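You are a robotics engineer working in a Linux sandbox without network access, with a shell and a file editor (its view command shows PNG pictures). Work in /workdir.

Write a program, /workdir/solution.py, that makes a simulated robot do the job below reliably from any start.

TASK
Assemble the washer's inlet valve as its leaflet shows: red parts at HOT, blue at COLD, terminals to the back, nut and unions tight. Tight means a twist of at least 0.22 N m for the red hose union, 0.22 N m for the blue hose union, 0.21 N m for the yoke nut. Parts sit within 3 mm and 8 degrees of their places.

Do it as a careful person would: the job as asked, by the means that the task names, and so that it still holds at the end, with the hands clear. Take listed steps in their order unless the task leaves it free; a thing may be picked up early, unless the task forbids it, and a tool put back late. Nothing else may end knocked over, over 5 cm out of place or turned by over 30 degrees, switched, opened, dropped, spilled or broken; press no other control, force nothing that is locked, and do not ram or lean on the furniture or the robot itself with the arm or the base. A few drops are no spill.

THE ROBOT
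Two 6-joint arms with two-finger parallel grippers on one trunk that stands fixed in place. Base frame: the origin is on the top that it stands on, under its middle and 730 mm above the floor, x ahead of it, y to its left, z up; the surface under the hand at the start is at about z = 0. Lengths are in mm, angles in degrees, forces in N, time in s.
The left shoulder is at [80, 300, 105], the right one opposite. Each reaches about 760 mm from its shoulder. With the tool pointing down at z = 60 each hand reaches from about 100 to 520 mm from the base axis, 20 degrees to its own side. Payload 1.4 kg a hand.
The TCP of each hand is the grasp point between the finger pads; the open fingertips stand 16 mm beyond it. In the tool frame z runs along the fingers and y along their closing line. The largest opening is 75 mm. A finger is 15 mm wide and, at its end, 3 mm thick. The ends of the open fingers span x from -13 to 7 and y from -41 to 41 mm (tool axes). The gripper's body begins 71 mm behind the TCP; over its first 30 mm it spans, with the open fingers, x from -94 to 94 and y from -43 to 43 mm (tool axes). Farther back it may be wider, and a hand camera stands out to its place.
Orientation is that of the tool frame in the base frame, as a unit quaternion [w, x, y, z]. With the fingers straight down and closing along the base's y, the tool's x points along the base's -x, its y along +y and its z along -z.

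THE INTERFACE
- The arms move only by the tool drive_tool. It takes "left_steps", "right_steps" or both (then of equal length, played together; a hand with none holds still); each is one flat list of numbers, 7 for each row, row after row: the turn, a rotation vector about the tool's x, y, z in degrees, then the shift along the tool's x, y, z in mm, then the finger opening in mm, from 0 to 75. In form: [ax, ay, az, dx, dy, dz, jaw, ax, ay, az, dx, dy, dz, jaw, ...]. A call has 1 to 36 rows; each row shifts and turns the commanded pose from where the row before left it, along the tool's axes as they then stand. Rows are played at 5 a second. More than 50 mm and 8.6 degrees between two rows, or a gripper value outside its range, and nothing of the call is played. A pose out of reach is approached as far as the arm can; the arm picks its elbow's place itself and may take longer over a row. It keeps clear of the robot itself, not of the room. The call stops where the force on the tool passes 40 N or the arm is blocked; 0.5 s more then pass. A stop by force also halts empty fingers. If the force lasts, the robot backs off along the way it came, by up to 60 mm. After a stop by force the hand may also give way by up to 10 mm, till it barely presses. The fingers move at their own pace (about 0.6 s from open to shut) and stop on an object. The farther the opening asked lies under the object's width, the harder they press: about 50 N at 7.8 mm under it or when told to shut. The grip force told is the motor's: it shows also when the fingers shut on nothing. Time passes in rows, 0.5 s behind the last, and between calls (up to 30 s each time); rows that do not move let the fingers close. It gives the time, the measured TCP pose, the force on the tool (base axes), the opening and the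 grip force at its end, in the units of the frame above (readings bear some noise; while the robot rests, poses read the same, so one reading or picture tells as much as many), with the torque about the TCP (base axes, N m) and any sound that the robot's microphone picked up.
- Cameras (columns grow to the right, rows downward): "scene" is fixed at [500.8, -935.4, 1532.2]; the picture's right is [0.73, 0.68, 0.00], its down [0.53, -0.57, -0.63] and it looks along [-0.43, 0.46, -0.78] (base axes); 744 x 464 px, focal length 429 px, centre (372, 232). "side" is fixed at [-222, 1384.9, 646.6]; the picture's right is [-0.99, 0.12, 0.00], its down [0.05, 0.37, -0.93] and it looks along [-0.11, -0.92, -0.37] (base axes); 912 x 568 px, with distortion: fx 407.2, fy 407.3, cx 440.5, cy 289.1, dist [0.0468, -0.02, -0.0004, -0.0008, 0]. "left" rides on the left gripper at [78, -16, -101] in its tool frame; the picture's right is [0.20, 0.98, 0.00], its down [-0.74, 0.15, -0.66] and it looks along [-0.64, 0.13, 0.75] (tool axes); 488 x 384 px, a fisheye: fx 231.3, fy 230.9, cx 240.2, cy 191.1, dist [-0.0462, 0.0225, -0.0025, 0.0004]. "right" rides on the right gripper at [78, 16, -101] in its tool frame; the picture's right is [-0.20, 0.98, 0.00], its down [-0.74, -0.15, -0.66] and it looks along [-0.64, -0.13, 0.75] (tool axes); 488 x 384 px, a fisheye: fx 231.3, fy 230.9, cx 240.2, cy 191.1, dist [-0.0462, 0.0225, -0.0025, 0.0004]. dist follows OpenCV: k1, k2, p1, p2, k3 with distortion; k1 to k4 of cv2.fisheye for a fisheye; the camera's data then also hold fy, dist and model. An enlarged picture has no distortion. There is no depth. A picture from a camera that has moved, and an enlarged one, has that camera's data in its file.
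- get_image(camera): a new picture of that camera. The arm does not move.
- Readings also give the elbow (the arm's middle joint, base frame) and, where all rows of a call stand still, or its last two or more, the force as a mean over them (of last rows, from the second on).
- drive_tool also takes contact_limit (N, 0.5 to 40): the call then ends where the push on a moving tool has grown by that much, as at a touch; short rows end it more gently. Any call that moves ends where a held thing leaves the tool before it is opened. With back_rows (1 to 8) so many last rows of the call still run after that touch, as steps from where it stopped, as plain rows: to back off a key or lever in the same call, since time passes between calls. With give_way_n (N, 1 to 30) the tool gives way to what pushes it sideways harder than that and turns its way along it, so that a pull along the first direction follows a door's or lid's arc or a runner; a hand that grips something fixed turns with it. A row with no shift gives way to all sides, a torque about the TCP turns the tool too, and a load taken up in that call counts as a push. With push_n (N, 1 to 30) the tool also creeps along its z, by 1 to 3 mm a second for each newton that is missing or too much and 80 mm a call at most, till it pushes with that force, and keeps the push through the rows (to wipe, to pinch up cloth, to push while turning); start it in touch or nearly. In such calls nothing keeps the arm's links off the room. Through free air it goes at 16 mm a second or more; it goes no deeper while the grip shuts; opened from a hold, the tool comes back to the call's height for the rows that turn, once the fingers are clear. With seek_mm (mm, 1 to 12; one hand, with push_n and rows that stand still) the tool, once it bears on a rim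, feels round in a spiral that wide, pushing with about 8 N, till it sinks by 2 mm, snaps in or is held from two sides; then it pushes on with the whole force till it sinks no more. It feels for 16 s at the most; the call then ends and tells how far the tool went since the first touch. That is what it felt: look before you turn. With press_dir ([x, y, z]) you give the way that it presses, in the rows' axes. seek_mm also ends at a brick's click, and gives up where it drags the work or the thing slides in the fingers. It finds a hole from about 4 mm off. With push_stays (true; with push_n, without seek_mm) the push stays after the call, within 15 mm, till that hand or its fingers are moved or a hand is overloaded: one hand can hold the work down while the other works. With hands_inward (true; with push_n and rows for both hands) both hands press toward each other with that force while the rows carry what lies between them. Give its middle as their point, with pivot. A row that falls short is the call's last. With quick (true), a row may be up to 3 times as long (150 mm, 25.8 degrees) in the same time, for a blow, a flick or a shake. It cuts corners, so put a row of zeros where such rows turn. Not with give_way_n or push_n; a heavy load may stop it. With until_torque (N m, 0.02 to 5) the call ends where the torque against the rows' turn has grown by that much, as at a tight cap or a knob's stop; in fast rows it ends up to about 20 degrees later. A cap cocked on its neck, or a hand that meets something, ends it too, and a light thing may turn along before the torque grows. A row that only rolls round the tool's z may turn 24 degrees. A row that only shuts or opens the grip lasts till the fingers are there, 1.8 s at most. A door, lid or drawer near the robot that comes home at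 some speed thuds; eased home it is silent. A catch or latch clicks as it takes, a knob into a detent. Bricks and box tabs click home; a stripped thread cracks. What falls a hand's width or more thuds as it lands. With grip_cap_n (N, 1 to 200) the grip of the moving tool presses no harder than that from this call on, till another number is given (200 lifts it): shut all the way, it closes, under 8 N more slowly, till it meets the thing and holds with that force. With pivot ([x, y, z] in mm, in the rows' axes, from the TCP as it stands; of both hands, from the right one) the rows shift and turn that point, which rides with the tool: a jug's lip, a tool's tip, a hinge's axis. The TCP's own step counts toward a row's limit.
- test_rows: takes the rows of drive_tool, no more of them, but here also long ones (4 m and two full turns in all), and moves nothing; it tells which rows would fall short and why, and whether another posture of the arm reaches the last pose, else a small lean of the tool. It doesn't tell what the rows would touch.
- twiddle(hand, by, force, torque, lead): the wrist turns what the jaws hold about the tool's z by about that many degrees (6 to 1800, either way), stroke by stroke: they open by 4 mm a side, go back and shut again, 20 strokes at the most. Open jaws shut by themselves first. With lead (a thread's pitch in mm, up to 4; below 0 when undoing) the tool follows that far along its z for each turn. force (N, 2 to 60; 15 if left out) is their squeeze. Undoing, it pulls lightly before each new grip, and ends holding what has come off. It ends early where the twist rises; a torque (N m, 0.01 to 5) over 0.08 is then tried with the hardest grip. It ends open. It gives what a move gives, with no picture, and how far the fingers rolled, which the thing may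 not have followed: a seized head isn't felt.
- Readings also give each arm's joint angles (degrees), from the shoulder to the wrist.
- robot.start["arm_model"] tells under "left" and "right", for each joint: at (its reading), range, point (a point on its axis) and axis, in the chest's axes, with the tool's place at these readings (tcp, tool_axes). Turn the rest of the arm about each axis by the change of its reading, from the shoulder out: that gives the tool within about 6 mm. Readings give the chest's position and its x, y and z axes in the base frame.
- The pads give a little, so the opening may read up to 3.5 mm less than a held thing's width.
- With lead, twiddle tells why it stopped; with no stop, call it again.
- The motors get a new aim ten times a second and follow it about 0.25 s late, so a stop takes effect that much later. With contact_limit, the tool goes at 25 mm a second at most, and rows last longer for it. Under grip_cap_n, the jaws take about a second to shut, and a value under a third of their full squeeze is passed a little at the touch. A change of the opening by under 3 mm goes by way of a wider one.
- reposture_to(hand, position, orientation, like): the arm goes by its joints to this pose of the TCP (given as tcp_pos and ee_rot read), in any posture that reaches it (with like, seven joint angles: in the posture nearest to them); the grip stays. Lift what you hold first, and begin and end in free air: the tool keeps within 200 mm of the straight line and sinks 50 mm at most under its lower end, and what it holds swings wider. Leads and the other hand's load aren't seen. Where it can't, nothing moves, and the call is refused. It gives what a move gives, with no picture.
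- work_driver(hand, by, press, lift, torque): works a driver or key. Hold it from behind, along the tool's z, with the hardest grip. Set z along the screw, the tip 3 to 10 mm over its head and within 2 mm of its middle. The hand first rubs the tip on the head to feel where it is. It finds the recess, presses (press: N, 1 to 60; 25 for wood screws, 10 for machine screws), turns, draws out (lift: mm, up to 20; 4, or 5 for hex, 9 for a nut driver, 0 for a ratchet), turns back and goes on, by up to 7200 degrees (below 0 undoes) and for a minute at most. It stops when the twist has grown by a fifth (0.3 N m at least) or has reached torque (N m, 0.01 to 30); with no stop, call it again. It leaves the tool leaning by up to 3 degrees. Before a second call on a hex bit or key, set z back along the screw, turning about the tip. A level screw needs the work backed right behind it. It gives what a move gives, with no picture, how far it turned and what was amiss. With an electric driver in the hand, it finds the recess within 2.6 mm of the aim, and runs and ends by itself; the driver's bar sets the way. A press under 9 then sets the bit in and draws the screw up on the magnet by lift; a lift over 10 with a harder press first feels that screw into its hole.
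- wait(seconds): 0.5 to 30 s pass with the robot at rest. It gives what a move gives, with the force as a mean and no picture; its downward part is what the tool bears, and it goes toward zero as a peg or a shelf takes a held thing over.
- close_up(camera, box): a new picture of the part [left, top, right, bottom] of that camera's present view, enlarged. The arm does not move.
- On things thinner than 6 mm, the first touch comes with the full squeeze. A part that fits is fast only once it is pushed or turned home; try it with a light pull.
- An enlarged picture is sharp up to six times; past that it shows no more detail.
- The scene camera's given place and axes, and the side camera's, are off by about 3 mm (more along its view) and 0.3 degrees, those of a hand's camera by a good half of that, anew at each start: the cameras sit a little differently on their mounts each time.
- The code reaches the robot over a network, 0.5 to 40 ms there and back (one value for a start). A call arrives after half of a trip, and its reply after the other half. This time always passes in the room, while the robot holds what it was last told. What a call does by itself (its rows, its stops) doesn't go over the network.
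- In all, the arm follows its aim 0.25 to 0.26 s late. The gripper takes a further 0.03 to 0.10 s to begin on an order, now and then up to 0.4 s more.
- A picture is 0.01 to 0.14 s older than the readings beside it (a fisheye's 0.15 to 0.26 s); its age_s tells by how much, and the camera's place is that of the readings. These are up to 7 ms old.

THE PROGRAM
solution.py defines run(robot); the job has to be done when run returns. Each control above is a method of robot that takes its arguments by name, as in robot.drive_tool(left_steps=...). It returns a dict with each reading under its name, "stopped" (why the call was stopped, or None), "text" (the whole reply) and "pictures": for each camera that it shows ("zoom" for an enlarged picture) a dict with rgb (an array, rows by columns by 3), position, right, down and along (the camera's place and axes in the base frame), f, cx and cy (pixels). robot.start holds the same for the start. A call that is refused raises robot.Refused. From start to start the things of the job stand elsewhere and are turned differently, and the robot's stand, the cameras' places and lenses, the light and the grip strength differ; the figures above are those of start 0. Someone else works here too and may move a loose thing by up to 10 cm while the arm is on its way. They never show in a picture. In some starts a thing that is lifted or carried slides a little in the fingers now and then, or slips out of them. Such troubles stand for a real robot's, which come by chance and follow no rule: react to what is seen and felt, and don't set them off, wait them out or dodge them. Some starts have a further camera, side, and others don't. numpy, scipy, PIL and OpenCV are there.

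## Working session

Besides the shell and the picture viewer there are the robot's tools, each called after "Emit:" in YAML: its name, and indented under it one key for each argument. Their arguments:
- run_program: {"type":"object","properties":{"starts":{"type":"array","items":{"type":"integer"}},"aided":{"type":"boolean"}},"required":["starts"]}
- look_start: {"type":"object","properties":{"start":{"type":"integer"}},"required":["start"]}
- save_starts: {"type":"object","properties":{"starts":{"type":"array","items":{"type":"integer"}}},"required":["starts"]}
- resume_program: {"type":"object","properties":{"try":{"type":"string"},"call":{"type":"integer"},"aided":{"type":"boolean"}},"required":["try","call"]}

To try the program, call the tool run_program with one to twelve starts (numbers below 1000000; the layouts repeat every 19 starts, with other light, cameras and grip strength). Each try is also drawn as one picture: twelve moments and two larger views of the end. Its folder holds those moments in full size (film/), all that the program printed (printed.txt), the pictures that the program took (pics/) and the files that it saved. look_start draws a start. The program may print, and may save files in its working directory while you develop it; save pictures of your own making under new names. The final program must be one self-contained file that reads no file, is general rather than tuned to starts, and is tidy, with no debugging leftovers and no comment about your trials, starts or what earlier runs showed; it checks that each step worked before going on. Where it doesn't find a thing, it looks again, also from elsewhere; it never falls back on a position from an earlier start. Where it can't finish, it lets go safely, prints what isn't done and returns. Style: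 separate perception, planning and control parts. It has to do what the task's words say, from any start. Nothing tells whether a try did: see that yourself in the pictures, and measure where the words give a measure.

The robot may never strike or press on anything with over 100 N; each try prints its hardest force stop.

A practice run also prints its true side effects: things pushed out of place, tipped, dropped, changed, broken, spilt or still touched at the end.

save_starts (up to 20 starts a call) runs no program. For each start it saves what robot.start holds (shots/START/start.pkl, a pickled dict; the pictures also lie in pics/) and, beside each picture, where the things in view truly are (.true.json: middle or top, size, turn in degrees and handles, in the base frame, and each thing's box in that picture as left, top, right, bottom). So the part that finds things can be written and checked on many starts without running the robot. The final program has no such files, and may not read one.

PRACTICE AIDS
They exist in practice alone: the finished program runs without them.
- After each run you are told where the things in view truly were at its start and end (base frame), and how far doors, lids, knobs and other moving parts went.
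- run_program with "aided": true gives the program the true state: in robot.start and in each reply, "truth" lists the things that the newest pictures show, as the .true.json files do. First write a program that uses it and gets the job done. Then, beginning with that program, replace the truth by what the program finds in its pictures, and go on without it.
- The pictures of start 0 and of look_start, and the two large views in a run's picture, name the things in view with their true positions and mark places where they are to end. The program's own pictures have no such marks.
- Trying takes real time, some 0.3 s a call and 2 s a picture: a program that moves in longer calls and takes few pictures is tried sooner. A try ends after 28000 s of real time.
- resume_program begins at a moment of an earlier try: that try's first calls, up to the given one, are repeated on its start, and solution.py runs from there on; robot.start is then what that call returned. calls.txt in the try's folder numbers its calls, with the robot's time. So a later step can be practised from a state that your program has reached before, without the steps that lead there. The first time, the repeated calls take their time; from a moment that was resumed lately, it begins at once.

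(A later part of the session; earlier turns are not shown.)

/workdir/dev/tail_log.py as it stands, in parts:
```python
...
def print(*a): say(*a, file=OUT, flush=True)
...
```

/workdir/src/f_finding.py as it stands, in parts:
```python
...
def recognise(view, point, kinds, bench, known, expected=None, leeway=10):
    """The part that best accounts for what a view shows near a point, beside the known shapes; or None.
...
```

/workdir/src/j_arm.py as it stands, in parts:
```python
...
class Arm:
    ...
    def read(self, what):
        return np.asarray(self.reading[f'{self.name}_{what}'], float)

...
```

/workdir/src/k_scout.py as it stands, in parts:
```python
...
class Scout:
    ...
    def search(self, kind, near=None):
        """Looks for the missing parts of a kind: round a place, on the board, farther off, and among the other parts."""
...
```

Emit:
run_program:
  starts: [1,2,4,5,12,16,17,13,14,8]
  aided: true

```text
start 1: the program ran to its end; ended at 3268 s after 3224 calls; force stops 0; side effects: none; picture: runs/050_start1/film.png
truly, at the start (base frame, mm): diaphragm middle [287.0, 49.0, 20.0], turned -128.0 degrees; plunger middle [293.0, 351.0, 26.0], turned -92.0 degrees; plunger guide middle [536.0, 514.0, 35.0], turned -179.0 degrees; red coil middle [566.0, -268.0, 23.0], turned 170.0 degrees; strainer middle [450.0, 397.0, 28.0], turned -19.0 degrees; hose washer middle [289.0, 310.0, 22.0], turned -90.0 degrees; diaphragm middle [465.0, -274.0, 20.0], turned -36.0 degrees; plunger guide middle [328.0, -236.0, 35.0], turned 107.0 degrees; blue coil middle [359.0, 333.0, 29.0], turned -117.0 degrees; strainer middle [204.0, -113.0, 16.0], turned -177.0 degrees; hose washer middle [289.0, -70.0, 22.0], turned -90.0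 degrees; coil yoke middle [279.0, 195.0, 22.0], turned -90.0 degrees; red hose union middle [389.0, -214.0, 35.0], turned 124.0 degrees; blue hose union middle [312.0, 432.0, 35.0], turned -26.0 degrees; yoke nut middle [215.0, 38.0, 21.0], turned -76.0 degrees; valve body middle [422.0, 120.0, 60.0], turned -90.0 degrees
truly, at the end (base frame, mm): diaphragm middle [450.0, 160.0, 48.0], turned 62.0 degrees; plunger middle [293.0, 351.0, 26.0], turned -92.0 degrees; plunger guide middle [536.0, 514.0, 35.0], turned -179.0 degrees; red coil middle [566.0, -268.0, 23.0], turned 170.0 degrees; strainer middle [450.0, 397.0, 28.0], turned -19.0 degrees; hose washer middle [289.0, 310.0, 22.0], turned -90.0 degrees; diaphragm middle [450.0, 79.0, 53.0], turned 13.0 degrees; plunger guide middle [328.0, -236.0, 35.0], turned 107.0 degrees; blue coil middle [359.0, 333.0, 29.0], turned -117.0 degrees; strainer middle [204.0, -113.0, 16.0], turned -177.0 degrees; coil yoke middle [279.0, 195.0, 22.0], turned -90.0 degrees; red hose union middle [389.0, -214.0, 35.0], turned 124.0 degrees; blue hose union middle [312.0, 432.0, 35.0], turned -26.0 degrees; yoke nut middle [215.0, 38.0, 21.0], turned -76.0 degrees; dryer ball middle [282.0, -511.0, 26.0], turned -176.0 degrees; dryer ball middle [360.0, -552.0, 26.0], turned -35.0 degrees

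start 2: the program ran to its end; ended at 2157 s after 2539 calls; force stops 0; side effects: none; picture: runs/050_start2/film.png
truly, at the start (base frame, mm): diaphragm middle [501.0, 227.0, 20.0], turned -56.0 degrees; plunger middle [441.0, 174.0, 26.0], turned 0.0 degrees; plunger guide middle [222.0, 223.0, 35.0], turned -136.0 degrees; red coil middle [185.0, 11.0, 17.0], turned -123.0 degrees; strainer middle [250.0, 349.0, 28.0], turned -170.0 degrees; hose washer middle [289.0, 210.0, 22.0], turned -90.0 degrees; diaphragm middle [377.0, -372.0, 20.0], turned -69.0 degrees; plunger middle [519.0, -195.0, 26.0], turned 110.0 degrees; plunger guide middle [294.0, -359.0, 35.0], turned -114.0 degrees; blue coil middle [469.0, 357.0, 29.0], turned -80.0 degrees; strainer middle [271.0, -122.0, 28.0], turned -62.0 degrees; hose washer middle [289.0, -170.0, 22.0], turned -90.0 degrees; coil yoke middle [279.0, 95.0, 22.0], turned -90.0 degrees; red hose union middle [235.0, -236.0, 35.0], turned -109.0 degrees; blue hose union middle [311.0, 264.0, 35.0], turned 127.0 degrees; yoke nut middle [204.0, -130.0, 13.0], turned 58.0 degrees
truly, at the end (base frame, mm): diaphragm middle [449.0, 60.0, 48.0], turned 142.0 degrees; plunger middle [441.0, 174.0, 26.0], turned 0.0 degrees; plunger guide middle [222.0, 223.0, 35.0], turned -136.0 degrees; red coil middle [185.0, 11.0, 17.0], turned -123.0 degrees; strainer middle [390.0, 65.0, 64.0], turned -172.0 degrees; hose washer middle [389.0, 66.0, 72.0], turned -158.0 degrees; diaphragm middle [450.0, -20.0, 48.0], turned 20.0 degrees; plunger middle [519.0, -195.0, 26.0], turned 110.0 degrees; plunger guide middle [294.0, -359.0, 35.0], turned -114.0 degrees; blue coil middle [469.0, 357.0, 29.0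], turned -80.0 degrees; strainer middle [390.0, -25.0, 64.0], turned -125.0 degrees; hose washer middle [386.0, -24.0, 78.0], turned -78.0 degrees; coil yoke middle [279.0, 95.0, 22.0], turned -90.0 degrees; red hose union middle [235.0, -236.0, 35.0], turned -109.0 degrees; blue hose union middle [348.0, 217.0, 35.0], turned 126.0 degrees; yoke nut middle [204.0, -130.0, 13.0], turned 58.0 degrees

start 4: the program ran to its end; ended at 1988 s after 1681 calls; force stops 0; side effects: none; picture: runs/050_start4/film.png
truly, at the start (base frame, mm): diaphragm middle [226.0, 158.0, 20.0], turned 113.0 degrees; plunger middle [299.0, 161.0, 26.0], turned -87.0 degrees; plunger guide middle [537.0, 300.0, 35.0], turned -112.0 degrees; red coil middle [189.0, -215.0, 17.0], turned -65.0 degrees; strainer middle [201.0, 39.0, 16.0], turned 8.0 degrees; hose washer middle [289.0, 110.0, 22.0], turned -90.0 degrees; diaphragm middle [535.0, -369.0, 20.0], turned -168.0 degrees; plunger middle [528.0, -205.0, 26.0], turned 36.0 degrees; plunger guide middle [300.0, -416.0, 35.0], turned -30.0 degrees; blue coil middle [439.0, 328.0, 29.0], turned 129.0 degrees; strainer middle [217.0, -101.0, 28.0], turned -53.0 degrees; hose washer middle [289.0, -270.0, 22.0], turned -90.0 degrees; coil yoke middle [279.0, -5.0, 22.0], turned -90.0 degrees; red hose union middle [364.0, -405.0, 35.0], turned -70.0 degrees; blue hose union middle [252.0, 229.0, 35.0], turned 88.0 degrees; yoke nut middle [313.0, -155.0, 21.0], turned -105.0 degrees
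truly, at the end (base frame, mm): diaphragm middle [449.0, -38.0, 48.0], turned 151.0 degrees; plunger middle [299.0, 161.0, 26.0], turned -87.0 degrees; plunger guide middle [537.0, 300.0, 35.0], turned -112.0 degrees; red coil middle [189.0, -215.0, 17.0], turned -65.0 degrees; strainer middle [389.0, -34.0, 64.0], turned -108.0 degrees; hose washer middle [289.0, 110.0, 22.0], turned -90.0 degrees; diaphragm middle [450.0, -118.0, 48.0], turned -39.0 degrees; plunger middle [528.0, -205.0, 26.0], turned 36.0 degrees; plunger guide middle [300.0, -416.0, 35.0], turned -30.0 degrees; blue coil middle [439.0, 328.0, 29.0], turned 129.0 degrees; strainer middle [397.0, -116.0, 86.0], turned -114.0 degrees; hose washer middle [289.0, -270.0, 22.0], turned -90.0 degrees; coil yoke middle [279.0, -5.0, 22.0], turned -90.0 degrees; red hose union middle [364.0, -405.0, 35.0], turned -70.0 degrees; blue hose union middle [252.0, 229.0, 35.0], turned 88.0 degrees; yoke nut middle [313.0, -155.0, 21.0], turned -105.0 degrees

start 5: the program ran to its end; ended at 815 s after 634 calls; force stops 0; side effects: none; picture: runs/050_start5/film.png
truly, at the start (base frame, mm): diaphragm middle [172.0, 203.0, 20.0], turned 45.0 degrees; plunger middle [312.0, 455.0, 26.0], turned 177.0 degrees; plunger guide middle [295.0, 287.0, 35.0], turned -127.0 degrees; red coil middle [521.0, -253.0, 17.0], turned 119.0 degrees; strainer middle [481.0, 439.0, 28.0], turned -52.0 degrees; hose washer middle [239.0, 260.0, 22.0], turned -90.0 degrees; diaphragm middle [141.0, -66.0, 8.0], turned -53.0 degrees; plunger middle [409.0, -207.0, 26.0], turned -38.0 degrees; plunger guide middle [396.0, -265.0, 35.0], turned -112.0 degrees; blue coil middle [262.0, 408.0, 29.0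], turned -84.0 degrees; strainer middle [173.0, 100.0, 28.0], turned -62.0 degrees; coil yoke middle [229.0, 145.0, 22.0], turned -90.0 degrees; red hose union middle [192.0, -209.0, 35.0], turned -175.0 degrees; blue hose union middle [341.0, 395.0, 35.0], turned -61.0 degrees; yoke nut middle [244.0, 30.0, 21.0], turned -151.0 degrees; valve body middle [372.0, 70.0, 60.0], turned -90.0 degrees
truly, at the end (base frame, mm): diaphragm middle [400.0, 110.0, 48.0], turned 131.0 degrees; plunger middle [312.0, 455.0, 26.0], turned 177.0 degrees; plunger guide middle [295.0, 287.0, 35.0], turned -127.0 degrees; red coil middle [521.0, -253.0, 17.0], turned 119.0 degrees; strainer middle [339.0, 114.0, 64.0], turned -96.0 degrees; hose washer middle [339.0, 115.0, 72.0], turned -16.0 degrees; diaphragm middle [399.0, 30.0, 48.0], turned -72.0 degrees; plunger middle [409.0, -207.0, 26.0], turned -38.0 degrees; plunger guide middle [396.0, -265.0, 35.0], turned -112.0 degrees; blue coil middle [262.0, 408.0, 29.0], turned -84.0 degrees; strainer middle [339.0, 24.0, 64.0], turned 45.0 degrees; hose washer middle [339.0, 24.0, 72.0], turned 134.0 degrees; coil yoke middle [229.0, 145.0, 22.0], turned -90.0 degrees; red hose union middle [192.0, -209.0, 35.0], turned -175.0 degrees; blue hose union middle [341.0, 395.0, 35.0], turned -62.0 degrees; yoke nut middle [243.0, 39.0, 21.0], turned -118.0 degrees

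start 12: the program ran to its end; ended at 1807 s after 1441 calls; force stops 0; side effects: none; picture: runs/050_start12/film.png
truly, at the start (base frame, mm): diaphragm middle [330.0, 328.0, 20.0], turned 116.0 degrees; plunger middle [367.0, 183.0, 26.0], turned 169.0 degrees; plunger guide middle [394.0, 364.0, 35.0], turned -109.0 degrees; red coil middle [468.0, -249.0, 29.0], turned -130.0 degrees; strainer middle [484.0, 332.0, 28.0], turned 120.0 degrees; hose washer middle [239.0, 210.0, 22.0], turned -90.0 degrees; diaphragm middle [354.0, -379.0, 20.0], turned 18.0 degrees; plunger middle [368.0, -327.0, 26.0], turned -175.0 degrees; plunger guide middle [229.0, -298.0, 35.0], turned -14.0 degrees; blue coil middle [316.0, 404.0, 29.0], turned 126.0 degrees; strainer middle [231.0, -34.0, 28.0], turned 167.0 degrees; hose washer middle [239.0, -170.0, 22.0], turned -90.0 degrees; coil yoke middle [229.0, 95.0, 22.0], turned -90.0 degrees; red hose union middle [201.0, -235.0, 35.0], turned 10.0 degrees; blue hose union middle [192.0, 356.0, 35.0], turned 28.0 degrees; yoke nut middle [169.0, -32.0, 21.0], turned -35.0 degrees
truly, at the end (base frame, mm): diaphragm middle [399.0, 59.0, 48.0], turned -97.0 degrees; plunger middle [367.0, 183.0, 26.0], turned 169.0 degrees; plunger guide middle [394.0, 364.0, 35.0], turned -109.0 degrees; red coil middle [468.0, -249.0, 29.0], turned -130.0 degrees; strainer middle [347.0, 67.0, 86.0], turned 61.0 degrees; diaphragm middle [399.0, -20.0, 48.0], turned 11.0 degrees; plunger middle [368.0, -327.0, 26.0], turned -175.0 degrees; plunger guide middle [229.0, -298.0, 35.0], turned -14.0 degrees; blue coil middle [316.0, 404.0, 29.0], turned 125.0 degrees; strainer middle [231.0, -34.0, 28.0],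 turned 167.0 degrees; hose washer middle [239.0, -170.0, 22.0], turned -90.0 degrees; coil yoke middle [229.0, 95.0, 22.0], turned -90.0 degrees; red hose union middle [201.0, -235.0, 35.0], turned 10.0 degrees; blue hose union middle [192.0, 356.0, 35.0], turned 27.0 degrees; yoke nut middle [169.0, -32.0, 21.0], turned -35.0 degrees; dryer ball middle [232.0, -611.0, 26.0], turned -176.0 degrees

start 16: the program ran to its end; ended at 661 s after 506 calls; force stops 0; side effects: none; picture: runs/050_start16/film.png
truly, at the start (base frame, mm): diaphragm middle [541.0, 274.0, 20.0], turned -13.0 degrees; plunger guide middle [355.0, 234.0, 35.0], turned -105.0 degrees; red coil middle [323.0, -331.0, 29.0], turned -102.0 degrees; strainer middle [364.0, 380.0, 28.0], turned -74.0 degrees; hose washer middle [289.0, 210.0, 22.0], turned -90.0 degrees; diaphragm middle [578.0, -312.0, 8.0], turned 34.0 degrees; plunger middle [539.0, -212.0, 26.0], turned -101.0 degrees; plunger guide middle [497.0, -182.0, 35.0], turned -92.0 degrees; blue coil middle [184.0, 152.0, 17.0], turned 169.0 degrees; strainer middle [332.0, -216.0, 28.0], turned 112.0 degrees; hose washer middle [289.0, -170.0, 22.0], turned -90.0 degrees; coil yoke middle [279.0, 95.0, 22.0], turned -90.0 degrees; red hose union middle [272.0, -220.0, 35.0], turned -168.0 degrees; blue hose union middle [248.0, 364.0, 35.0], turned 126.0 degrees; yoke nut middle [307.0, -60.0, 21.0], turned -54.0 degrees; valve body middle [422.0, 20.0, 60.0], turned -90.0 degrees
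truly, at the end (base frame, mm): diaphragm middle [450.0, 60.0, 48.0], turned -17.0 degrees; plunger middle [247.0, 79.0, 26.0], turned -11.0 degrees; plunger guide middle [355.0, 234.0, 35.0], turned -105.0 degrees; red coil middle [323.0, -331.0, 29.0], turned -102.0 degrees; strainer middle [389.0, 65.0, 64.0], turned -122.0 degrees; hose washer middle [389.0, 64.0, 72.0], turned -173.0 degrees; diaphragm middle [450.0, -20.0, 48.0], turned 141.0 degrees; plunger middle [539.0, -212.0, 26.0], turned -101.0 degrees; plunger guide middle [497.0, -182.0, 35.0], turned -92.0 degrees; blue coil middle [184.0, 152.0, 17.0], turned 169.0 degrees; strainer middle [389.0, -25.0, 64.0], turned 134.0 degrees; hose washer middle [389.0, -25.0, 72.0], turned -52.0 degrees; coil yoke middle [279.0, 95.0, 22.0], turned -90.0 degrees; red hose union middle [272.0, -220.0, 35.0], turned -168.0 degrees; blue hose union middle [248.0, 364.0, 35.0], turned 126.0 degrees; yoke nut middle [307.0, -60.0, 21.0], turned -54.0 degrees

start 17: the program ran to its end; ended at 2254 s after 1723 calls; force stops 0; side effects: none; picture: runs/050_start17/film.png
truly, at the start (base frame, mm): diaphragm middle [512.0, 168.0, 20.0], turned -108.0 degrees; plunger middle [530.0, 117.0, 26.0], turned -143.0 degrees; plunger guide middle [318.0, 216.0, 35.0], turned -21.0 degrees; red coil middle [350.0, -192.0, 29.0], turned -119.0 degrees; strainer middle [553.0, 236.0, 16.0], turned -90.0 degrees; hose washer middle [289.0, 160.0, 22.0], turned -90.0 degrees; diaphragm middle [333.0, -359.0, 20.0], turned -102.0 degrees; plunger middle [528.0, -387.0, 26.0], turned -16.0 degrees; plunger guide middle [227.0, -237.0, 35.0], turned 59.0 degrees; blue coil middle [198.0, -11.0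, 26.0], turned -59.0 degrees; strainer middle [429.0, -302.0, 28.0], turned 38.0 degrees; hose washer middle [289.0, -220.0, 22.0], turned -90.0 degrees; coil yoke middle [279.0, 45.0, 22.0], turned -90.0 degrees; red hose union middle [363.0, -280.0, 35.0], turned -127.0 degrees; blue hose union middle [231.0, 199.0, 35.0], turned 27.0 degrees; valve body middle [422.0, -30.0, 60.0], turned -90.0 degrees
truly, at the end (base frame, mm): diaphragm middle [449.0, 10.0, 48.0], turned 94.0 degrees; plunger middle [530.0, 117.0, 26.0], turned -143.0 degrees; plunger guide middle [318.0, 216.0, 35.0], turned -21.0 degrees; red coil middle [350.0, -192.0, 29.0], turned -119.0 degrees; strainer middle [389.0, 15.0, 64.0], turned -123.0 degrees; hose washer middle [289.0, 160.0, 22.0], turned -90.0 degrees; diaphragm middle [449.0, -70.0, 48.0], turned -26.0 degrees; plunger middle [528.0, -387.0, 26.0], turned -16.0 degrees; plunger guide middle [227.0, -237.0, 35.0], turned 58.0 degrees; blue coil middle [198.0, -11.0, 26.0], turned -59.0 degrees; strainer middle [382.0, -70.0, 86.0], turned 72.0 degrees; hose washer middle [289.0, -220.0, 22.0], turned -90.0 degrees; coil yoke middle [279.0, 45.0, 22.0], turned -90.0 degrees; red hose union middle [363.0, -280.0, 35.0], turned -127.0 degrees; blue hose union middle [231.0, 199.0, 35.0], turned 27.0 degrees; yoke nut middle [184.0, -121.0, 9.0], turned 38.0 degrees

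start 13: the program ran to its end; ended at 810 s after 552 calls; force stops 0; side effects: none; picture: runs/050_start13/film.png
truly, at the start (base frame, mm): diaphragm middle [506.0, 321.0, 20.0], turned 96.0 degrees; plunger middle [245.0, -50.0, 26.0], turned 96.0 degrees; plunger guide middle [246.0, 267.0, 35.0], turned -129.0 degrees; red coil middle [568.0, -382.0, 23.0], turned 31.0 degrees; strainer middle [501.0, 220.0, 28.0], turned 111.0 degrees; hose washer middle [289.0, 110.0, 22.0], turned -90.0 degrees; diaphragm middle [387.0, -248.0, 20.0], turned 165.0 degrees; plunger middle [356.0, -339.0, 26.0], turned -52.0 degrees; plunger guide middle [300.0, -223.0, 35.0], turned 175.0 degrees; blue coil middle [390.0, 299.0, 29.0], turned -52.0 degrees; strainer middle [459.0, -438.0, 28.0], turned 124.0 degrees; hose washer middle [289.0, -270.0, 22.0], turned -90.0 degrees; coil yoke middle [279.0, -5.0, 22.0], turned -90.0 degrees; red hose union middle [363.0, -443.0, 35.0], turned -112.0 degrees; blue hose union middle [220.0, 176.0, 35.0], turned -18.0 degrees; yoke nut middle [204.0, -234.0, 13.0], turned -91.0 degrees
truly, at the end (base frame, mm): diaphragm middle [450.0, -40.0, 48.0], turned -93.0 degrees; plunger middle [245.0, -50.0, 26.0], turned 96.0 degrees; plunger guide middle [246.0, 267.0, 35.0], turned -129.0 degrees; red coil middle [568.0, -382.0, 23.0], turned 31.0 degrees; strainer middle [388.0, -35.0, 64.0], turned 76.0 degrees; hose washer middle [389.0, -35.0, 72.0], turned 68.0 degrees; diaphragm middle [449.0, -120.0, 48.0], turned 2.0 degrees; plunger middle [356.0, -339.0, 26.0], turned -52.0 degrees; plunger guide middle [300.0, -223.0, 35.0], turned 175.0 degrees; blue coil middle [390.0, 299.0, 29.0],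 turned -52.0 degrees; strainer middle [389.0, -125.0, 64.0], turned 74.0 degrees; hose washer middle [389.0, -125.0, 72.0], turned -109.0 degrees; coil yoke middle [279.0, -5.0, 22.0], turned -90.0 degrees; red hose union middle [363.0, -443.0, 35.0], turned -112.0 degrees; blue hose union middle [220.0, 176.0, 35.0], turned -18.0 degrees; yoke nut middle [204.0, -234.0, 13.0], turned -91.0 degrees

start 14: the program ran to its end; ended at 2100 s after 2260 calls; force stops 0; side effects: none; picture: runs/050_start14/film.png
truly, at the start (base frame, mm): diaphragm middle [236.0, 370.0, 20.0], turned -2.0 degrees; plunger middle [247.0, 284.0, 26.0], turned -22.0 degrees; plunger guide middle [565.0, 341.0, 23.0], turned -62.0 degrees; red coil middle [219.0, 11.0, 29.0], turned 85.0 degrees; strainer middle [473.0, 268.0, 28.0], turned 42.0 degrees; hose washer middle [289.0, 260.0, 22.0], turned -90.0 degrees; diaphragm middle [275.0, -27.0, 20.0], turned 94.0 degrees; plunger middle [402.0, -256.0, 26.0], turned 66.0 degrees; plunger guide middle [515.0, -214.0, 35.0], turned 77.0 degrees; blue coil middle [365.0, 407.0, 29.0], turned 54.0 degrees; strainer middle [498.0, -334.0, 28.0], turned 171.0 degrees; hose washer middle [289.0, -120.0, 22.0], turned -90.0 degrees; coil yoke middle [279.0, 145.0, 22.0], turned -90.0 degrees; red hose union middle [298.0, -175.0, 35.0], turned 39.0 degrees; blue hose union middle [193.0, 279.0, 28.0], turned -17.0 degrees; yoke nut middle [221.0, -74.0, 21.0], turned 85.0 degrees
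truly, at the end (base frame, mm): diaphragm middle [449.0, 110.0, 48.0], turned -63.0 degrees; plunger middle [247.0, 284.0, 26.0], turned -22.0 degrees; plunger guide middle [565.0, 341.0, 23.0], turned -62.0 degrees; red coil middle [219.0, 11.0, 29.0], turned 85.0 degrees; strainer middle [389.0, 115.0, 64.0], turned 154.0 degrees; hose washer middle [389.0, 115.0, 72.0], turned 162.0 degrees; diaphragm middle [449.0, 29.0, 48.0], turned 92.0 degrees; plunger middle [402.0, -256.0, 26.0], turned 66.0 degrees; plunger guide middle [515.0, -214.0, 35.0], turned 77.0 degrees; blue coil middle [365.0, 407.0, 29.0], turned 54.0 degrees; strainer middle [389.0, 24.0, 64.0], turned 58.0 degrees; hose washer middle [389.0, 29.0, 78.0], turned -73.0 degrees; coil yoke middle [279.0, 145.0, 22.0], turned -90.0 degrees; red hose union middle [298.0, -175.0, 35.0], turned 39.0 degrees; blue hose union middle [193.0, 278.0, 28.0], turned -17.0 degrees; yoke nut middle [221.0, -74.0, 21.0], turned 85.0 degrees

start 8: the program ran to its end; ended at 2384 s after 1531 calls; force stops 2, the hardest at 43 N; side effects: none; picture: runs/050_start8/film.png
truly, at the start (base frame, mm): diaphragm middle [231.0, 232.0, 20.0], turned 20.0 degrees; plunger middle [424.0, 328.0, 26.0], turned 61.0 degrees; plunger guide middle [426.0, 393.0, 35.0], turned -24.0 degrees; red coil middle [400.0, -315.0, 29.0], turned -104.0 degrees; strainer middle [234.0, 325.0, 28.0], turned -31.0 degrees; hose washer middle [289.0, 210.0, 22.0], turned -90.0 degrees; diaphragm middle [409.0, -128.0, 20.0], turned 103.0 degrees; plunger middle [315.0, -115.0, 26.0], turned -43.0 degrees; plunger guide middle [533.0, -235.0, 35.0], turned -97.0 degrees; blue coil middle [181.0, 60.0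, 20.0], turned 126.0 degrees; strainer middle [224.0, -280.0, 28.0], turned 134.0 degrees; hose washer middle [289.0, -170.0, 22.0], turned -90.0 degrees; coil yoke middle [279.0, 95.0, 22.0], turned -90.0 degrees; red hose union middle [296.0, -333.0, 35.0], turned 86.0 degrees; blue hose union middle [390.0, 269.0, 35.0], turned -15.0 degrees; valve body middle [422.0, 20.0, 60.0], turned -90.0 degrees
truly, at the end (base frame, mm): diaphragm middle [449.0, 59.0, 48.0], turned -107.0 degrees; plunger middle [424.0, 328.0, 26.0], turned 61.0 degrees; plunger guide middle [426.0, 393.0, 35.0], turned -24.0 degrees; red coil middle [401.0, -315.0, 29.0], turned -104.0 degrees; strainer middle [234.0, 325.0, 28.0], turned -31.0 degrees; hose washer middle [289.0, 210.0, 22.0], turned -90.0 degrees; diaphragm middle [267.0, -88.0, 20.0], turned -71.0 degrees; plunger middle [315.0, -115.0, 26.0], turned -43.0 degrees; plunger guide middle [533.0, -235.0, 35.0], turned -97.0 degrees; blue coil middle [180.0, 60.0, 20.0], turned 126.0 degrees; strainer middle [224.0, -280.0, 28.0], turned 134.0 degrees; hose washer middle [289.0, -170.0, 22.0], turned -90.0 degrees; coil yoke middle [279.0, 95.0, 22.0], turned -90.0 degrees; red hose union middle [296.0, -333.0, 35.0], turned 86.0 degrees; blue hose union middle [390.0, 269.0, 35.0], turned -15.0 degrees; dryer ball middle [282.0, -611.0, 26.0], turned -176.0 degrees
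```

```bash
cd /workdir; for s in 1 2 4 12 17 14 8; do echo "=== $s"; python3 - $s <<'E'
import sys,re
L=open(f'/workdir/runs/050_start{sys.argv[1]}/out.txt').read().split('\n')
i=max(k for k,l in enumerate(L) if 'PLANTED' in l)
keep=[l[:170] for l in L[i:] if re.search(r'PLANTED|TRUE|fit find_again (?!valve)|^[a-z]|plan |stopped: [^t]|survey done|recognise.*\(\'',l)]
print('\n'.join(keep[:24]))
E
done
```

```text
=== 1
   PLANTED DROP diaphragm at COLD [ 3.99 -5.25 18.54] call 195 t 268.2 real 481 cpu 94 pics 103 MB 553
    TRUE [('diaphragm', [450.0, 160.0, 48.0], 0), ('diaphragm', [450.0, 79.0, 53.0], 34)]
diaphragm at COLD: dropped on purpose
    fit find_again diaphragm [104, 103] 0.28 [  1.61  -1.84   5.44 -12.03 -11.49   0.38]
    fit find_again diaphragm [106, 105] 0.19 [ -5.98  -0.31  -3.89  -5.52 -22.18   2.64]
   survey done; missing ['diaphragm'] 15 call 225 t 297.9 real 556 cpu 110 pics 122 MB 553
   survey done; missing ['diaphragm'] 15 call 280 t 340.9 real 721 cpu 152 pics 173 MB 553
   survey done; missing ['diaphragm'] 15 call 372 t 452.5 real 1010 cpu 209 pics 249 MB 553
   survey done; missing ['diaphragm'] 15 call 497 t 582.0 real 1287 cpu 271 pics 352 MB 553
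    recognise 353 [305. 425.  22.] ('blue hose union', array([306.3, 433.4,  11.7]), 0, 0.6) 0.7s
    recognise 355 [286. 256.  22.] ('coil yoke', array([275.3, 196.4,  21.7]), 0, 0.87) 5.4s
    recognise 356 [289. 346.  22.] ('plunger', array([287.7, 352.1,  11.9]), 0, 0.72) 0.6s
    recognise 357 [376. 336.  22.] ('blue coil', array([346.8, 337.7,  12. ]), 0, 0.83) 1.0s
    recognise 362 [297. 324.  22.] ('hose washer', array([283.6, 311.2,  20.8]), 0, 0.74) 2.4s
    recognise 367 [555. 520.  22.] ('plunger guide', array([527.3, 518.1,  10.2]), 0, 0.74) 1.0s
    recognise 368 [458. 403.  22.] ('strainer', array([442.9, 400.3,  12.4]), 0, 0.55) 0.5s
    recognise 373 [203.  37.  22.] ('yoke nut', array([212.4,  38.4,  12.8]), 0, 0.86) 0.4s
    recognise 374 [186. -14.  22.] ('plunger', array([188.3, -11.8,  -0.5]), 0, 0.84) 1.3s
    recognise 377 [ 581. -216.   22.] ('red coil', array([ 563.4, -253.6,    6.4]), 21, 0.66) 16.3s
    recognise 387 [212. -86.  22.] ('strainer', array([ 203.2, -112.8,    0.7]), 0, 0.55) 0.8s
    recognise 414 [442.  85.  56.] ('diaphragm', array([469.5,  79. ,  27.3]), 31, 0.29) 1.5s
    recognise 426 [301. -55.  22.] ('hose washer', array([287.8, -68. ,  20. ]), 0, 0.88) 0.4s
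    recognise 434 [ 386. -213.   22.] ('red hose union', array([ 390. , -212.9,   12.2]), 0, 0.69) 0.2s
    recognise 435 [ 333. -220.   22.] ('plunger guide', array([ 329.2, -235.9,   12.9]), 0, 0.69) 0.1s
=== 2
   PLANTED DROP washer at COLD [-3.48  1.26 22.96] call 419 t 550.8 real 895 cpu 156 pics 173 MB 302
    TRUE [('hose washer', [389.0, 66.0, 72.0], 180), ('hose washer', [386.0, -24.0, 78.0], 30)]
washer at COLD: dropped on purpose
    fit find_again hose washer [174, 173] 0.82 [ -2.03   0.74   5.9  -11.95 -26.94   1.13]
   plan right final at [389. -18.  77.] tilt 29 lean 15 stroke 0.0 [ 51.  26.  84.  59.  13. -77.] [39. 33. 71. 64. -3. -9.]
washer at COLD: it is not where it was
    fit find_again hose washer [177, 176] 0.44 [-1.38 -0.45 -0.74  3.64  6.23 -0.05]
    fit find_again hose washer [179, 178] 0.83 [ 0.05  0.05  0.07 -0.66  0.31  0.9 ]
   plan right final at [389. -18.  77.] tilt 29 lean 20 stroke 0.0 [ 49.  24.  86.  58.   7. -80.] [38. 27. 80. 55. -4. -9.]
    recognise 180 [388. -18.  78.] ('hose washer', array([392.8,   0.7,  47.8]), 0, 0.43) 1.7s
   plan right final at [393.   1.  48.] tilt 0 lean 20 stroke 0.0 [ 39.  33.  75.  57. -14. -39.] [39. 27. 79. 55. -4. -9.]
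   plan right final at [393.   1.  48.] tilt 0 lean 20 stroke 0.0 [ 39.  33.  75.  57. -14. -39.] [39. 27. 79. 55. -4. -9.]
washer at COLD: it is not where it was
    fit find_again hose washer [183, 182] 0.52 [ -0.45   4.4    2.32 -10.19 -26.72   0.67]
   plan left final at [390. -14.  73.] tilt 29 lean 15 stroke 0.0 [-49.  17.  98.  40.   2.  98.] [-45.  39.  61.  64.  -0.  -2.]
washer at COLD: it is not where it was
   survey done; missing ['hose washer'] 16 call 462 t 600.2 real 964 cpu 166 pics 191 MB 304
   survey done; missing ['hose washer'] 16 call 530 t 628.1 real 1053 cpu 179 pics 250 MB 304
   survey done; missing ['hose washer'] 16 call 641 t 707.3 real 1213 cpu 203 pics 344 MB 305
   survey done; missing ['hose washer'] 16 call 780 t 803.4 real 1402 cpu 233 pics 462 MB 305
    recognise 463 [344. 232.  22.] ('blue hose union', array([345.2, 223.3,  12.2]), 0, 0.57) 2.5s
    recognise 466 [216. 235.  22.] ('plunger guide', array([218.7, 226.8,  12.4]), 0, 0.64) 3.1s
    recognise 467 [467. 386.  22.] ('blue coil', array([455.9, 365.4,  11.6]), 0, 0.9) 5.3s
    recognise 469 [446. 187.  22.] ('plunger', array([438. , 182.5,  12.1]), 0, 0.68) 4.0s
=== 4
   PLANTED DROP strainer at COLD [ 7.89  5.94 48.38] call 328 t 441.3 real 620 cpu 93 pics 135 MB 289
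    TRUE [('strainer', [389.0, -34.0, 64.0], 0), ('strainer', [397.0, -116.0, 86.0], 0)]
strainer at COLD: dropped on purpose
    fit find_again strainer [136, 135] 0.25 [ 6.54  5.77 -1.8  -4.92 12.68 -0.25]
    fit find_again strainer [138, 137] 0.26 [-10.35  -2.75  -9.05   0.01  -4.02   0.9 ]
    recognise 141 [ 409. -141.   56.] ('strainer', array([ 406.2, -134.4,   81.8]), 173, 0.3) 4.1s
   survey done; missing [] 16 call 347 t 459.4 real 655 cpu 100 pics 143 MB 302
   survey done; missing [] 16 call 361 t 476.3 real 683 cpu 105 pics 152 MB 302
    recognise 213 [346.  25.  22.] ('strainer', array([347.7,  14.5,  14.4]), 31, 0.31) 2.2s
   survey done; missing [] 17 call 445 t 562.8 real 876 cpu 142 pics 219 MB 302
   survey done; missing [] 17 call 445 t 562.8 real 876 cpu 142 pics 219 MB 302
    recognise 220 [ 333. -436.   22.] ('red hose union', array([ 339.2, -424.4,   11.4]), 0, 0.7) 7.3s
    recognise 221 [ 284. -460.   22.] ('plunger guide', array([ 274.5, -431.4,   12.3]), 0, 0.72) 4.7s
    recognise 222 [ 286. -283.   22.] ('hose washer', array([ 271.2, -285.3,   20.3]), 0, 0.72) 1.0s
    recognise 225 [ 304. -172.   22.] ('yoke nut', array([ 301.4, -171.6,   12.8]), 0, 0.8) 4.5s
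    recognise 234 [275. -62.  22.] ('coil yoke', array([275. , -19.5,  20.8]), 0, 0.87) 7.2s
    recognise 235 [ 193. -209.   22.] ('red coil', array([ 166.9, -227.3,    0.5]), 0, 0.79) 5.5s
    recognise 240 [ 509. -231.   22.] ('plunger', array([ 514.7, -233.4,   12.2]), 0, 0.68) 0.7s
    recognise 259 [304.  91.  22.] ('hose washer', array([291.2,  96.7,  20.7]), 0, 0.88) 0.2s
    recognise 261 [455. 292.  22.] ('blue coil', array([458.1, 310. ,  12.2]), 0, 0.78) 3.2s
    recognise 262 [565. 281.  22.] ('plunger guide', array([548. , 272.4,  12.1]), 0, 0.68) 1.5s
    recognise 266 [248. 214.  22.] ('blue hose union', array([259.6, 215.9,  11.8]), 0, 0.7) 0.9s
    recognise 267 [299. 146.  22.] ('plunger', array([303.2, 145.5,  12.1]), 0, 0.5) 0.7s
   survey done; missing [] 17 call 531 t 671.6 real 1145 cpu 199 pics 287 MB 302
=== 12
   PLANTED DROP strainer at HOT [ 8.18  2.78 38.45] call 252 t 329.0 real 493 cpu 73 pics 105 MB 289
    TRUE [('strainer', [347.0, 67.0, 86.0], 0), ('strainer', [231.0, -34.0, 28.0], 0)]
strainer at HOT: dropped on purpose
    fit find_again strainer [106, 105] 0.33 [13.31 -0.42 12.19  2.37  3.26 -5.6 ]
    fit find_again strainer [108, 107] 0.43 [ -3.49   0.83 -11.16  -0.85  -0.73   1.61]
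   survey done; missing ['strainer'] 15 call 285 t 357.7 real 591 cpu 95 pics 126 MB 298
    recognise 130 [329.  51.  56.] ('strainer', array([334.3,  56.5,  51.5]), 1, 0.42) 2.2s
   survey done; missing [] 16 call 310 t 395.4 real 652 cpu 110 pics 144 MB 298
   survey done; missing [] 16 call 383 t 496.9 real 850 cpu 148 pics 199 MB 298
   survey done; missing [] 16 call 383 t 496.9 real 850 cpu 148 pics 199 MB 298
    recognise 200 [222. 134.  22.] ('coil yoke', array([220.5,  96.6,  20.7]), 0, 0.93) 6.6s
    recognise 201 [368. 191.  22.] ('plunger', array([358.2, 184.9,  12.1]), 0, 0.58) 5.4s
    recognise 202 [245. 213.  22.] ('hose washer', array([230.1, 211.5,  21. ]), 0, 0.81) 1.2s
    recognise 206 [180. 359.  22.] ('blue hose union', array([182.9, 358.1,  13.1]), 0, 0.83) 4.5s
    recognise 207 [306. 386.  22.] ('blue coil', array([313. , 410.3,  12.8]), 1, 0.8) 1.8s
    recognise 211 [394. 387.  22.] ('plunger guide', array([385.1, 367.4,  12.8]), 0, 0.73) 1.0s
    recognise 217 [224. -28.  22.] ('strainer', array([222.4, -32.4,  12.2]), 0, 0.64) 0.5s
    recognise 227 [175. -30.  22.] ('yoke nut', array([159.8, -31.3,  12.9]), 0, 0.81) 1.3s
    recognise 231 [ 456. -250.   22.] ('red coil', array([ 452.7, -243.9,   11.7]), 0, 0.92) 2.2s
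    recognise 233 [ 246. -153.   22.] ('hose washer', array([ 229.8, -169.3,   20.1]), 0, 0.88) 0.4s
    recognise 234 [ 210. -211.   22.] ('red hose union', array([ 191.6, -234. ,   12.2]), 0, 0.76) 3.7s
    recognise 236 [ 216. -307.   22.] ('plunger guide', array([ 220.7, -295.9,   14.3]), 0, 0.65) 0.2s
    recognise 237 [ 356. -324.   22.] ('plunger', array([ 359.7, -325.4,   11.7]), 0, 0.58) 0.2s
   survey done; missing [] 16 call 461 t 599.6 real 1083 cpu 198 pics 261 MB 298
=== 17
   PLANTED DROP strainer at COLD [-8.56  5.77 46.17] call 302 t 409.4 real 654 cpu 113 pics 131 MB 301
    TRUE [('strainer', [389.0, 15.0, 64.0], 0), ('strainer', [382.0, -70.0, 86.0], 0)]
strainer at COLD: dropped on purpose
    fit find_again strainer [132, 131] 0.34 [-0.63  8.69  7.88 -1.72  3.38  5.18]
    fit find_again strainer [134, 133] 0.38 [ -2.63  -2.88 -16.87  -0.01  -1.26  -3.88]
    recognise 142 [391. -63.  56.] ('strainer', array([391. , -57.5,  81.8]), 176, 0.28) 1.6s
   survey done; missing [] 17 call 325 t 427.8 real 698 cpu 123 pics 143 MB 301
    recognise 155 [ 374. -167.   22.] ('strainer', array([ 374.2, -160.4,   15.8]), 50, 0.31) 4.5s
    recognise 158 [ 368. -158.   22.] ('strainer', array([ 362.3, -163.1,   16.4]), 51, 0.36) 2.9s
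   survey done; missing [] 18 call 351 t 462.2 real 765 cpu 139 pics 161 MB 301
   survey done; missing [] 18 call 421 t 551.0 real 959 cpu 173 pics 215 MB 301
   survey done; missing [] 18 call 421 t 551.0 real 959 cpu 173 pics 215 MB 301
    recognise 216 [ 357. -283.   22.] ('red hose union', array([ 360.6, -274.4,   13.4]), 1, 0.65) 3.9s
    recognise 217 [ 222. -247.   22.] ('plunger guide', array([ 223.2, -235.1,   13.7]), 1, 0.58) 6.3s
    recognise 218 [ 353. -207.   22.] ('red coil', array([ 338. , -182.8,   13. ]), 1, 0.8) 3.3s
    recognise 223 [ 523. -377.   22.] ('plunger', array([ 530.7, -380.8,   11.9]), 0, 0.61) 4.8s
    recognise 229 [ 174. -119.   22.] ('yoke nut', array([ 176.5, -119.2,    0.6]), 0, 0.74) 2.8s
    recognise 230 [200.   8.  22.] ('blue coil', array([186.7, -13.1,   8.5]), 16, 0.63) 30.3s
    recognise 231 [267.  50.  22.] ('coil yoke', array([267.3,  49.4,  20.7]), 0, 0.83) 3.4s
    recognise 236 [ 302. -219.   22.] ('hose washer', array([ 285.6, -218. ,   19.2]), 0, 0.67) 0.1s
    recognise 241 [301. 262.  22.] ('plunger guide', array([301.1, 223.1,  12.4]), 1, 0.72) 0.6s
    recognise 242 [508. 120.  22.] ('plunger', array([516.5, 128.7,  11.6]), 0, 0.56) 0.5s
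    recognise 253 [213. 206.  22.] ('blue hose union', array([214.9, 204.5,  13.9]), 1, 0.79) 0.4s
    recognise 255 [275. 187.  22.] ('hose washer', array([273.8, 166.6,  21. ]), 0, 0.82) 0.2s
=== 14
   PLANTED DROP washer at COLD [-1.08  3.21 24.25] call 534 t 766.4 real 1242 cpu 218 pics 214 MB 316
    TRUE [('hose washer', [389.0, 115.0, 72.0], 0), ('hose washer', [389.0, 29.0, 78.0], 31)]
washer at COLD: dropped on purpose
    fit find_again hose washer [215, 214] 0.71 [ -0.04   2.87   6.05 -30.58   2.84  -1.74]
   plan left final at [389.  36.  77.] tilt 31 lean 15 stroke 0.0 [-28.  20.  93.  50.  14. -76.] [-41.  30.  74.  59.   1.   5.]
washer at COLD: it is not where it was
    fit find_again hose washer [218, 217] 0.4 [ 0.85  3.   -1.33  5.43 12.07 -0.31]
    fit find_again hose washer [220, 219] 0.88 [ 0.07 -0.12 -0.15 -0.21 -0.4  -0.83]
   plan left final at [389.  35.  77.] tilt 31 lean 15 stroke 0.0 [-28.  20.  93.  49.  15. -75.] [-40.  30.  75.  59.   1.   5.]
washer at COLD: it is not where it was
    fit find_again hose washer [223, 222] 0.31 [-0.5   2.19  1.45 -1.78  9.04 -0.44]
    fit find_again hose washer [225, 224] 0.87 [-0.04 -0.01  0.01 -0.11 -0.55 -0.83]
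   plan left final at [389.  35.  77.] tilt 31 lean 15 stroke 0.0 [-28.  20.  93.  49.  15. -74.] [-40.  29.  75.  59.   1.   5.]
washer at COLD: it is not where it was
   survey done; missing ['hose washer'] 15 call 579 t 809.0 real 1302 cpu 227 pics 236 MB 316
   survey done; missing ['hose washer'] 15 call 650 t 846.6 real 1389 cpu 242 pics 299 MB 316
   survey done; missing ['hose washer'] 15 call 770 t 929.2 real 1557 cpu 268 pics 401 MB 316
   survey done; missing ['hose washer'] 15 call 913 t 1039.0 real 1731 cpu 296 pics 522 MB 316
    recognise 523 [188. 275.  22.] ('blue hose union', array([195.5, 281.9,   5.8]), 23, 0.53) 15.0s
    recognise 525 [276. 188.  22.] ('coil yoke', array([276.4, 150.1,  20.6]), 0, 0.93) 4.5s
    recognise 526 [239. 294.  22.] ('plunger', array([240.6, 288.1,  12.1]), 0, 0.69) 6.9s
    recognise 527 [363. 385.  22.] ('blue coil', array([361. , 410.3,  12.3]), 0, 0.85) 2.7s
    recognise 529 [546. 335.  22.] ('plunger guide', array([556.7, 353.8,  -1.7]), 0, 0.61) 0.6s
    recognise 539 [196.  16.  22.] ('red coil', array([225.6,  13.7,  13.9]), 0, 0.77) 2.6s
=== 8
   PLANTED DROP diaphragm at HOT [-1.68 -0.63 36.47] call 156 t 234.7 real 490 cpu 118 pics 104 MB 286
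    TRUE [('diaphragm', [450.0, 60.0, 51.0], 17), ('diaphragm', [409.0, -128.0, 20.0], 0)]
diaphragm at HOT: dropped on purpose
    fit find_again diaphragm [105, 104] 0.42 [ 4.07  1.01  1.89  8.54 19.27  1.  ]
    fit find_again diaphragm [108, 107] 0.11 [ -4.79 -17.85  -5.12  28.11  -5.08   0.22]
    recognise 111 [455.  52.  56.] ('diaphragm', array([464.4,  52.8,  27.2]), 22, 0.34) 1.6s
   survey done; missing [] 16 call 177 t 252.8 real 518 cpu 125 pics 114 MB 287
   survey done; missing [] 16 call 196 t 275.7 real 569 cpu 134 pics 126 MB 287
   survey done; missing [] 16 call 269 t 352.2 real 725 cpu 166 pics 181 MB 294
   survey done; missing [] 16 call 269 t 352.2 real 725 cpu 166 pics 181 MB 294
    recognise 182 [399. 260.  22.] ('blue hose union', array([399. , 263.2,  12.2]), 0, 0.77) 3.6s
    recognise 183 [287. 130.  22.] ('coil yoke', array([286.1,  90.4,  20.1]), 0, 0.92) 5.3s
    recognise 184 [313. 197.  22.] ('hose washer', array([297.2, 205. ,  20.9]), 0, 0.81) 0.4s
    recognise 187 [252. 318.  22.] ('strainer', array([243.6, 320.5,  13. ]), 0, 0.65) 1.2s
    recognise 193 [444. 397.  22.] ('plunger guide', array([436.1, 386.3,  12.2]), 0, 0.66) 1.1s
    recognise 194 [439. 320.  22.] ('plunger', array([433.3, 321.7,  12.1]), 0, 0.68) 0.8s
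    recognise 202 [186.  54.  22.] ('blue coil', array([197.8,  65.1,   7.2]), 21, 0.69) 26.9s
    recognise 220 [ 408. -132.   22.] ('diaphragm', array([ 412. , -136. ,   12.2]), 0, 0.84) 0.8s
    recognise 221 [ 296. -339.   22.] ('red hose union', array([ 297.4, -339.8,   11.9]), 0, 0.61) 0.7s
    recognise 222 [ 402. -323.   22.] ('red coil', array([ 394.5, -321. ,   12.1]), 0, 0.85) 2.3s
    recognise 223 [ 212. -180.   22.] ('yoke nut', array([ 211.4, -171.6,   13.3]), 90, 0.37) 8.9s
    recognise 224 [ 232. -285.   22.] ('strainer', array([ 215.8, -273.4,    2. ]), 21, 0.58) 10.9s
    recognise 225 [ 306. -190.   22.] ('hose washer', array([ 291.1, -177.1,   20.4]), 0, 0.81) 0.6s
    recognise 227 [ 563. -236.   22.] ('plunger guide', array([ 534. , -244.8,   11.8]), 0, 0.71) 0.5s
```

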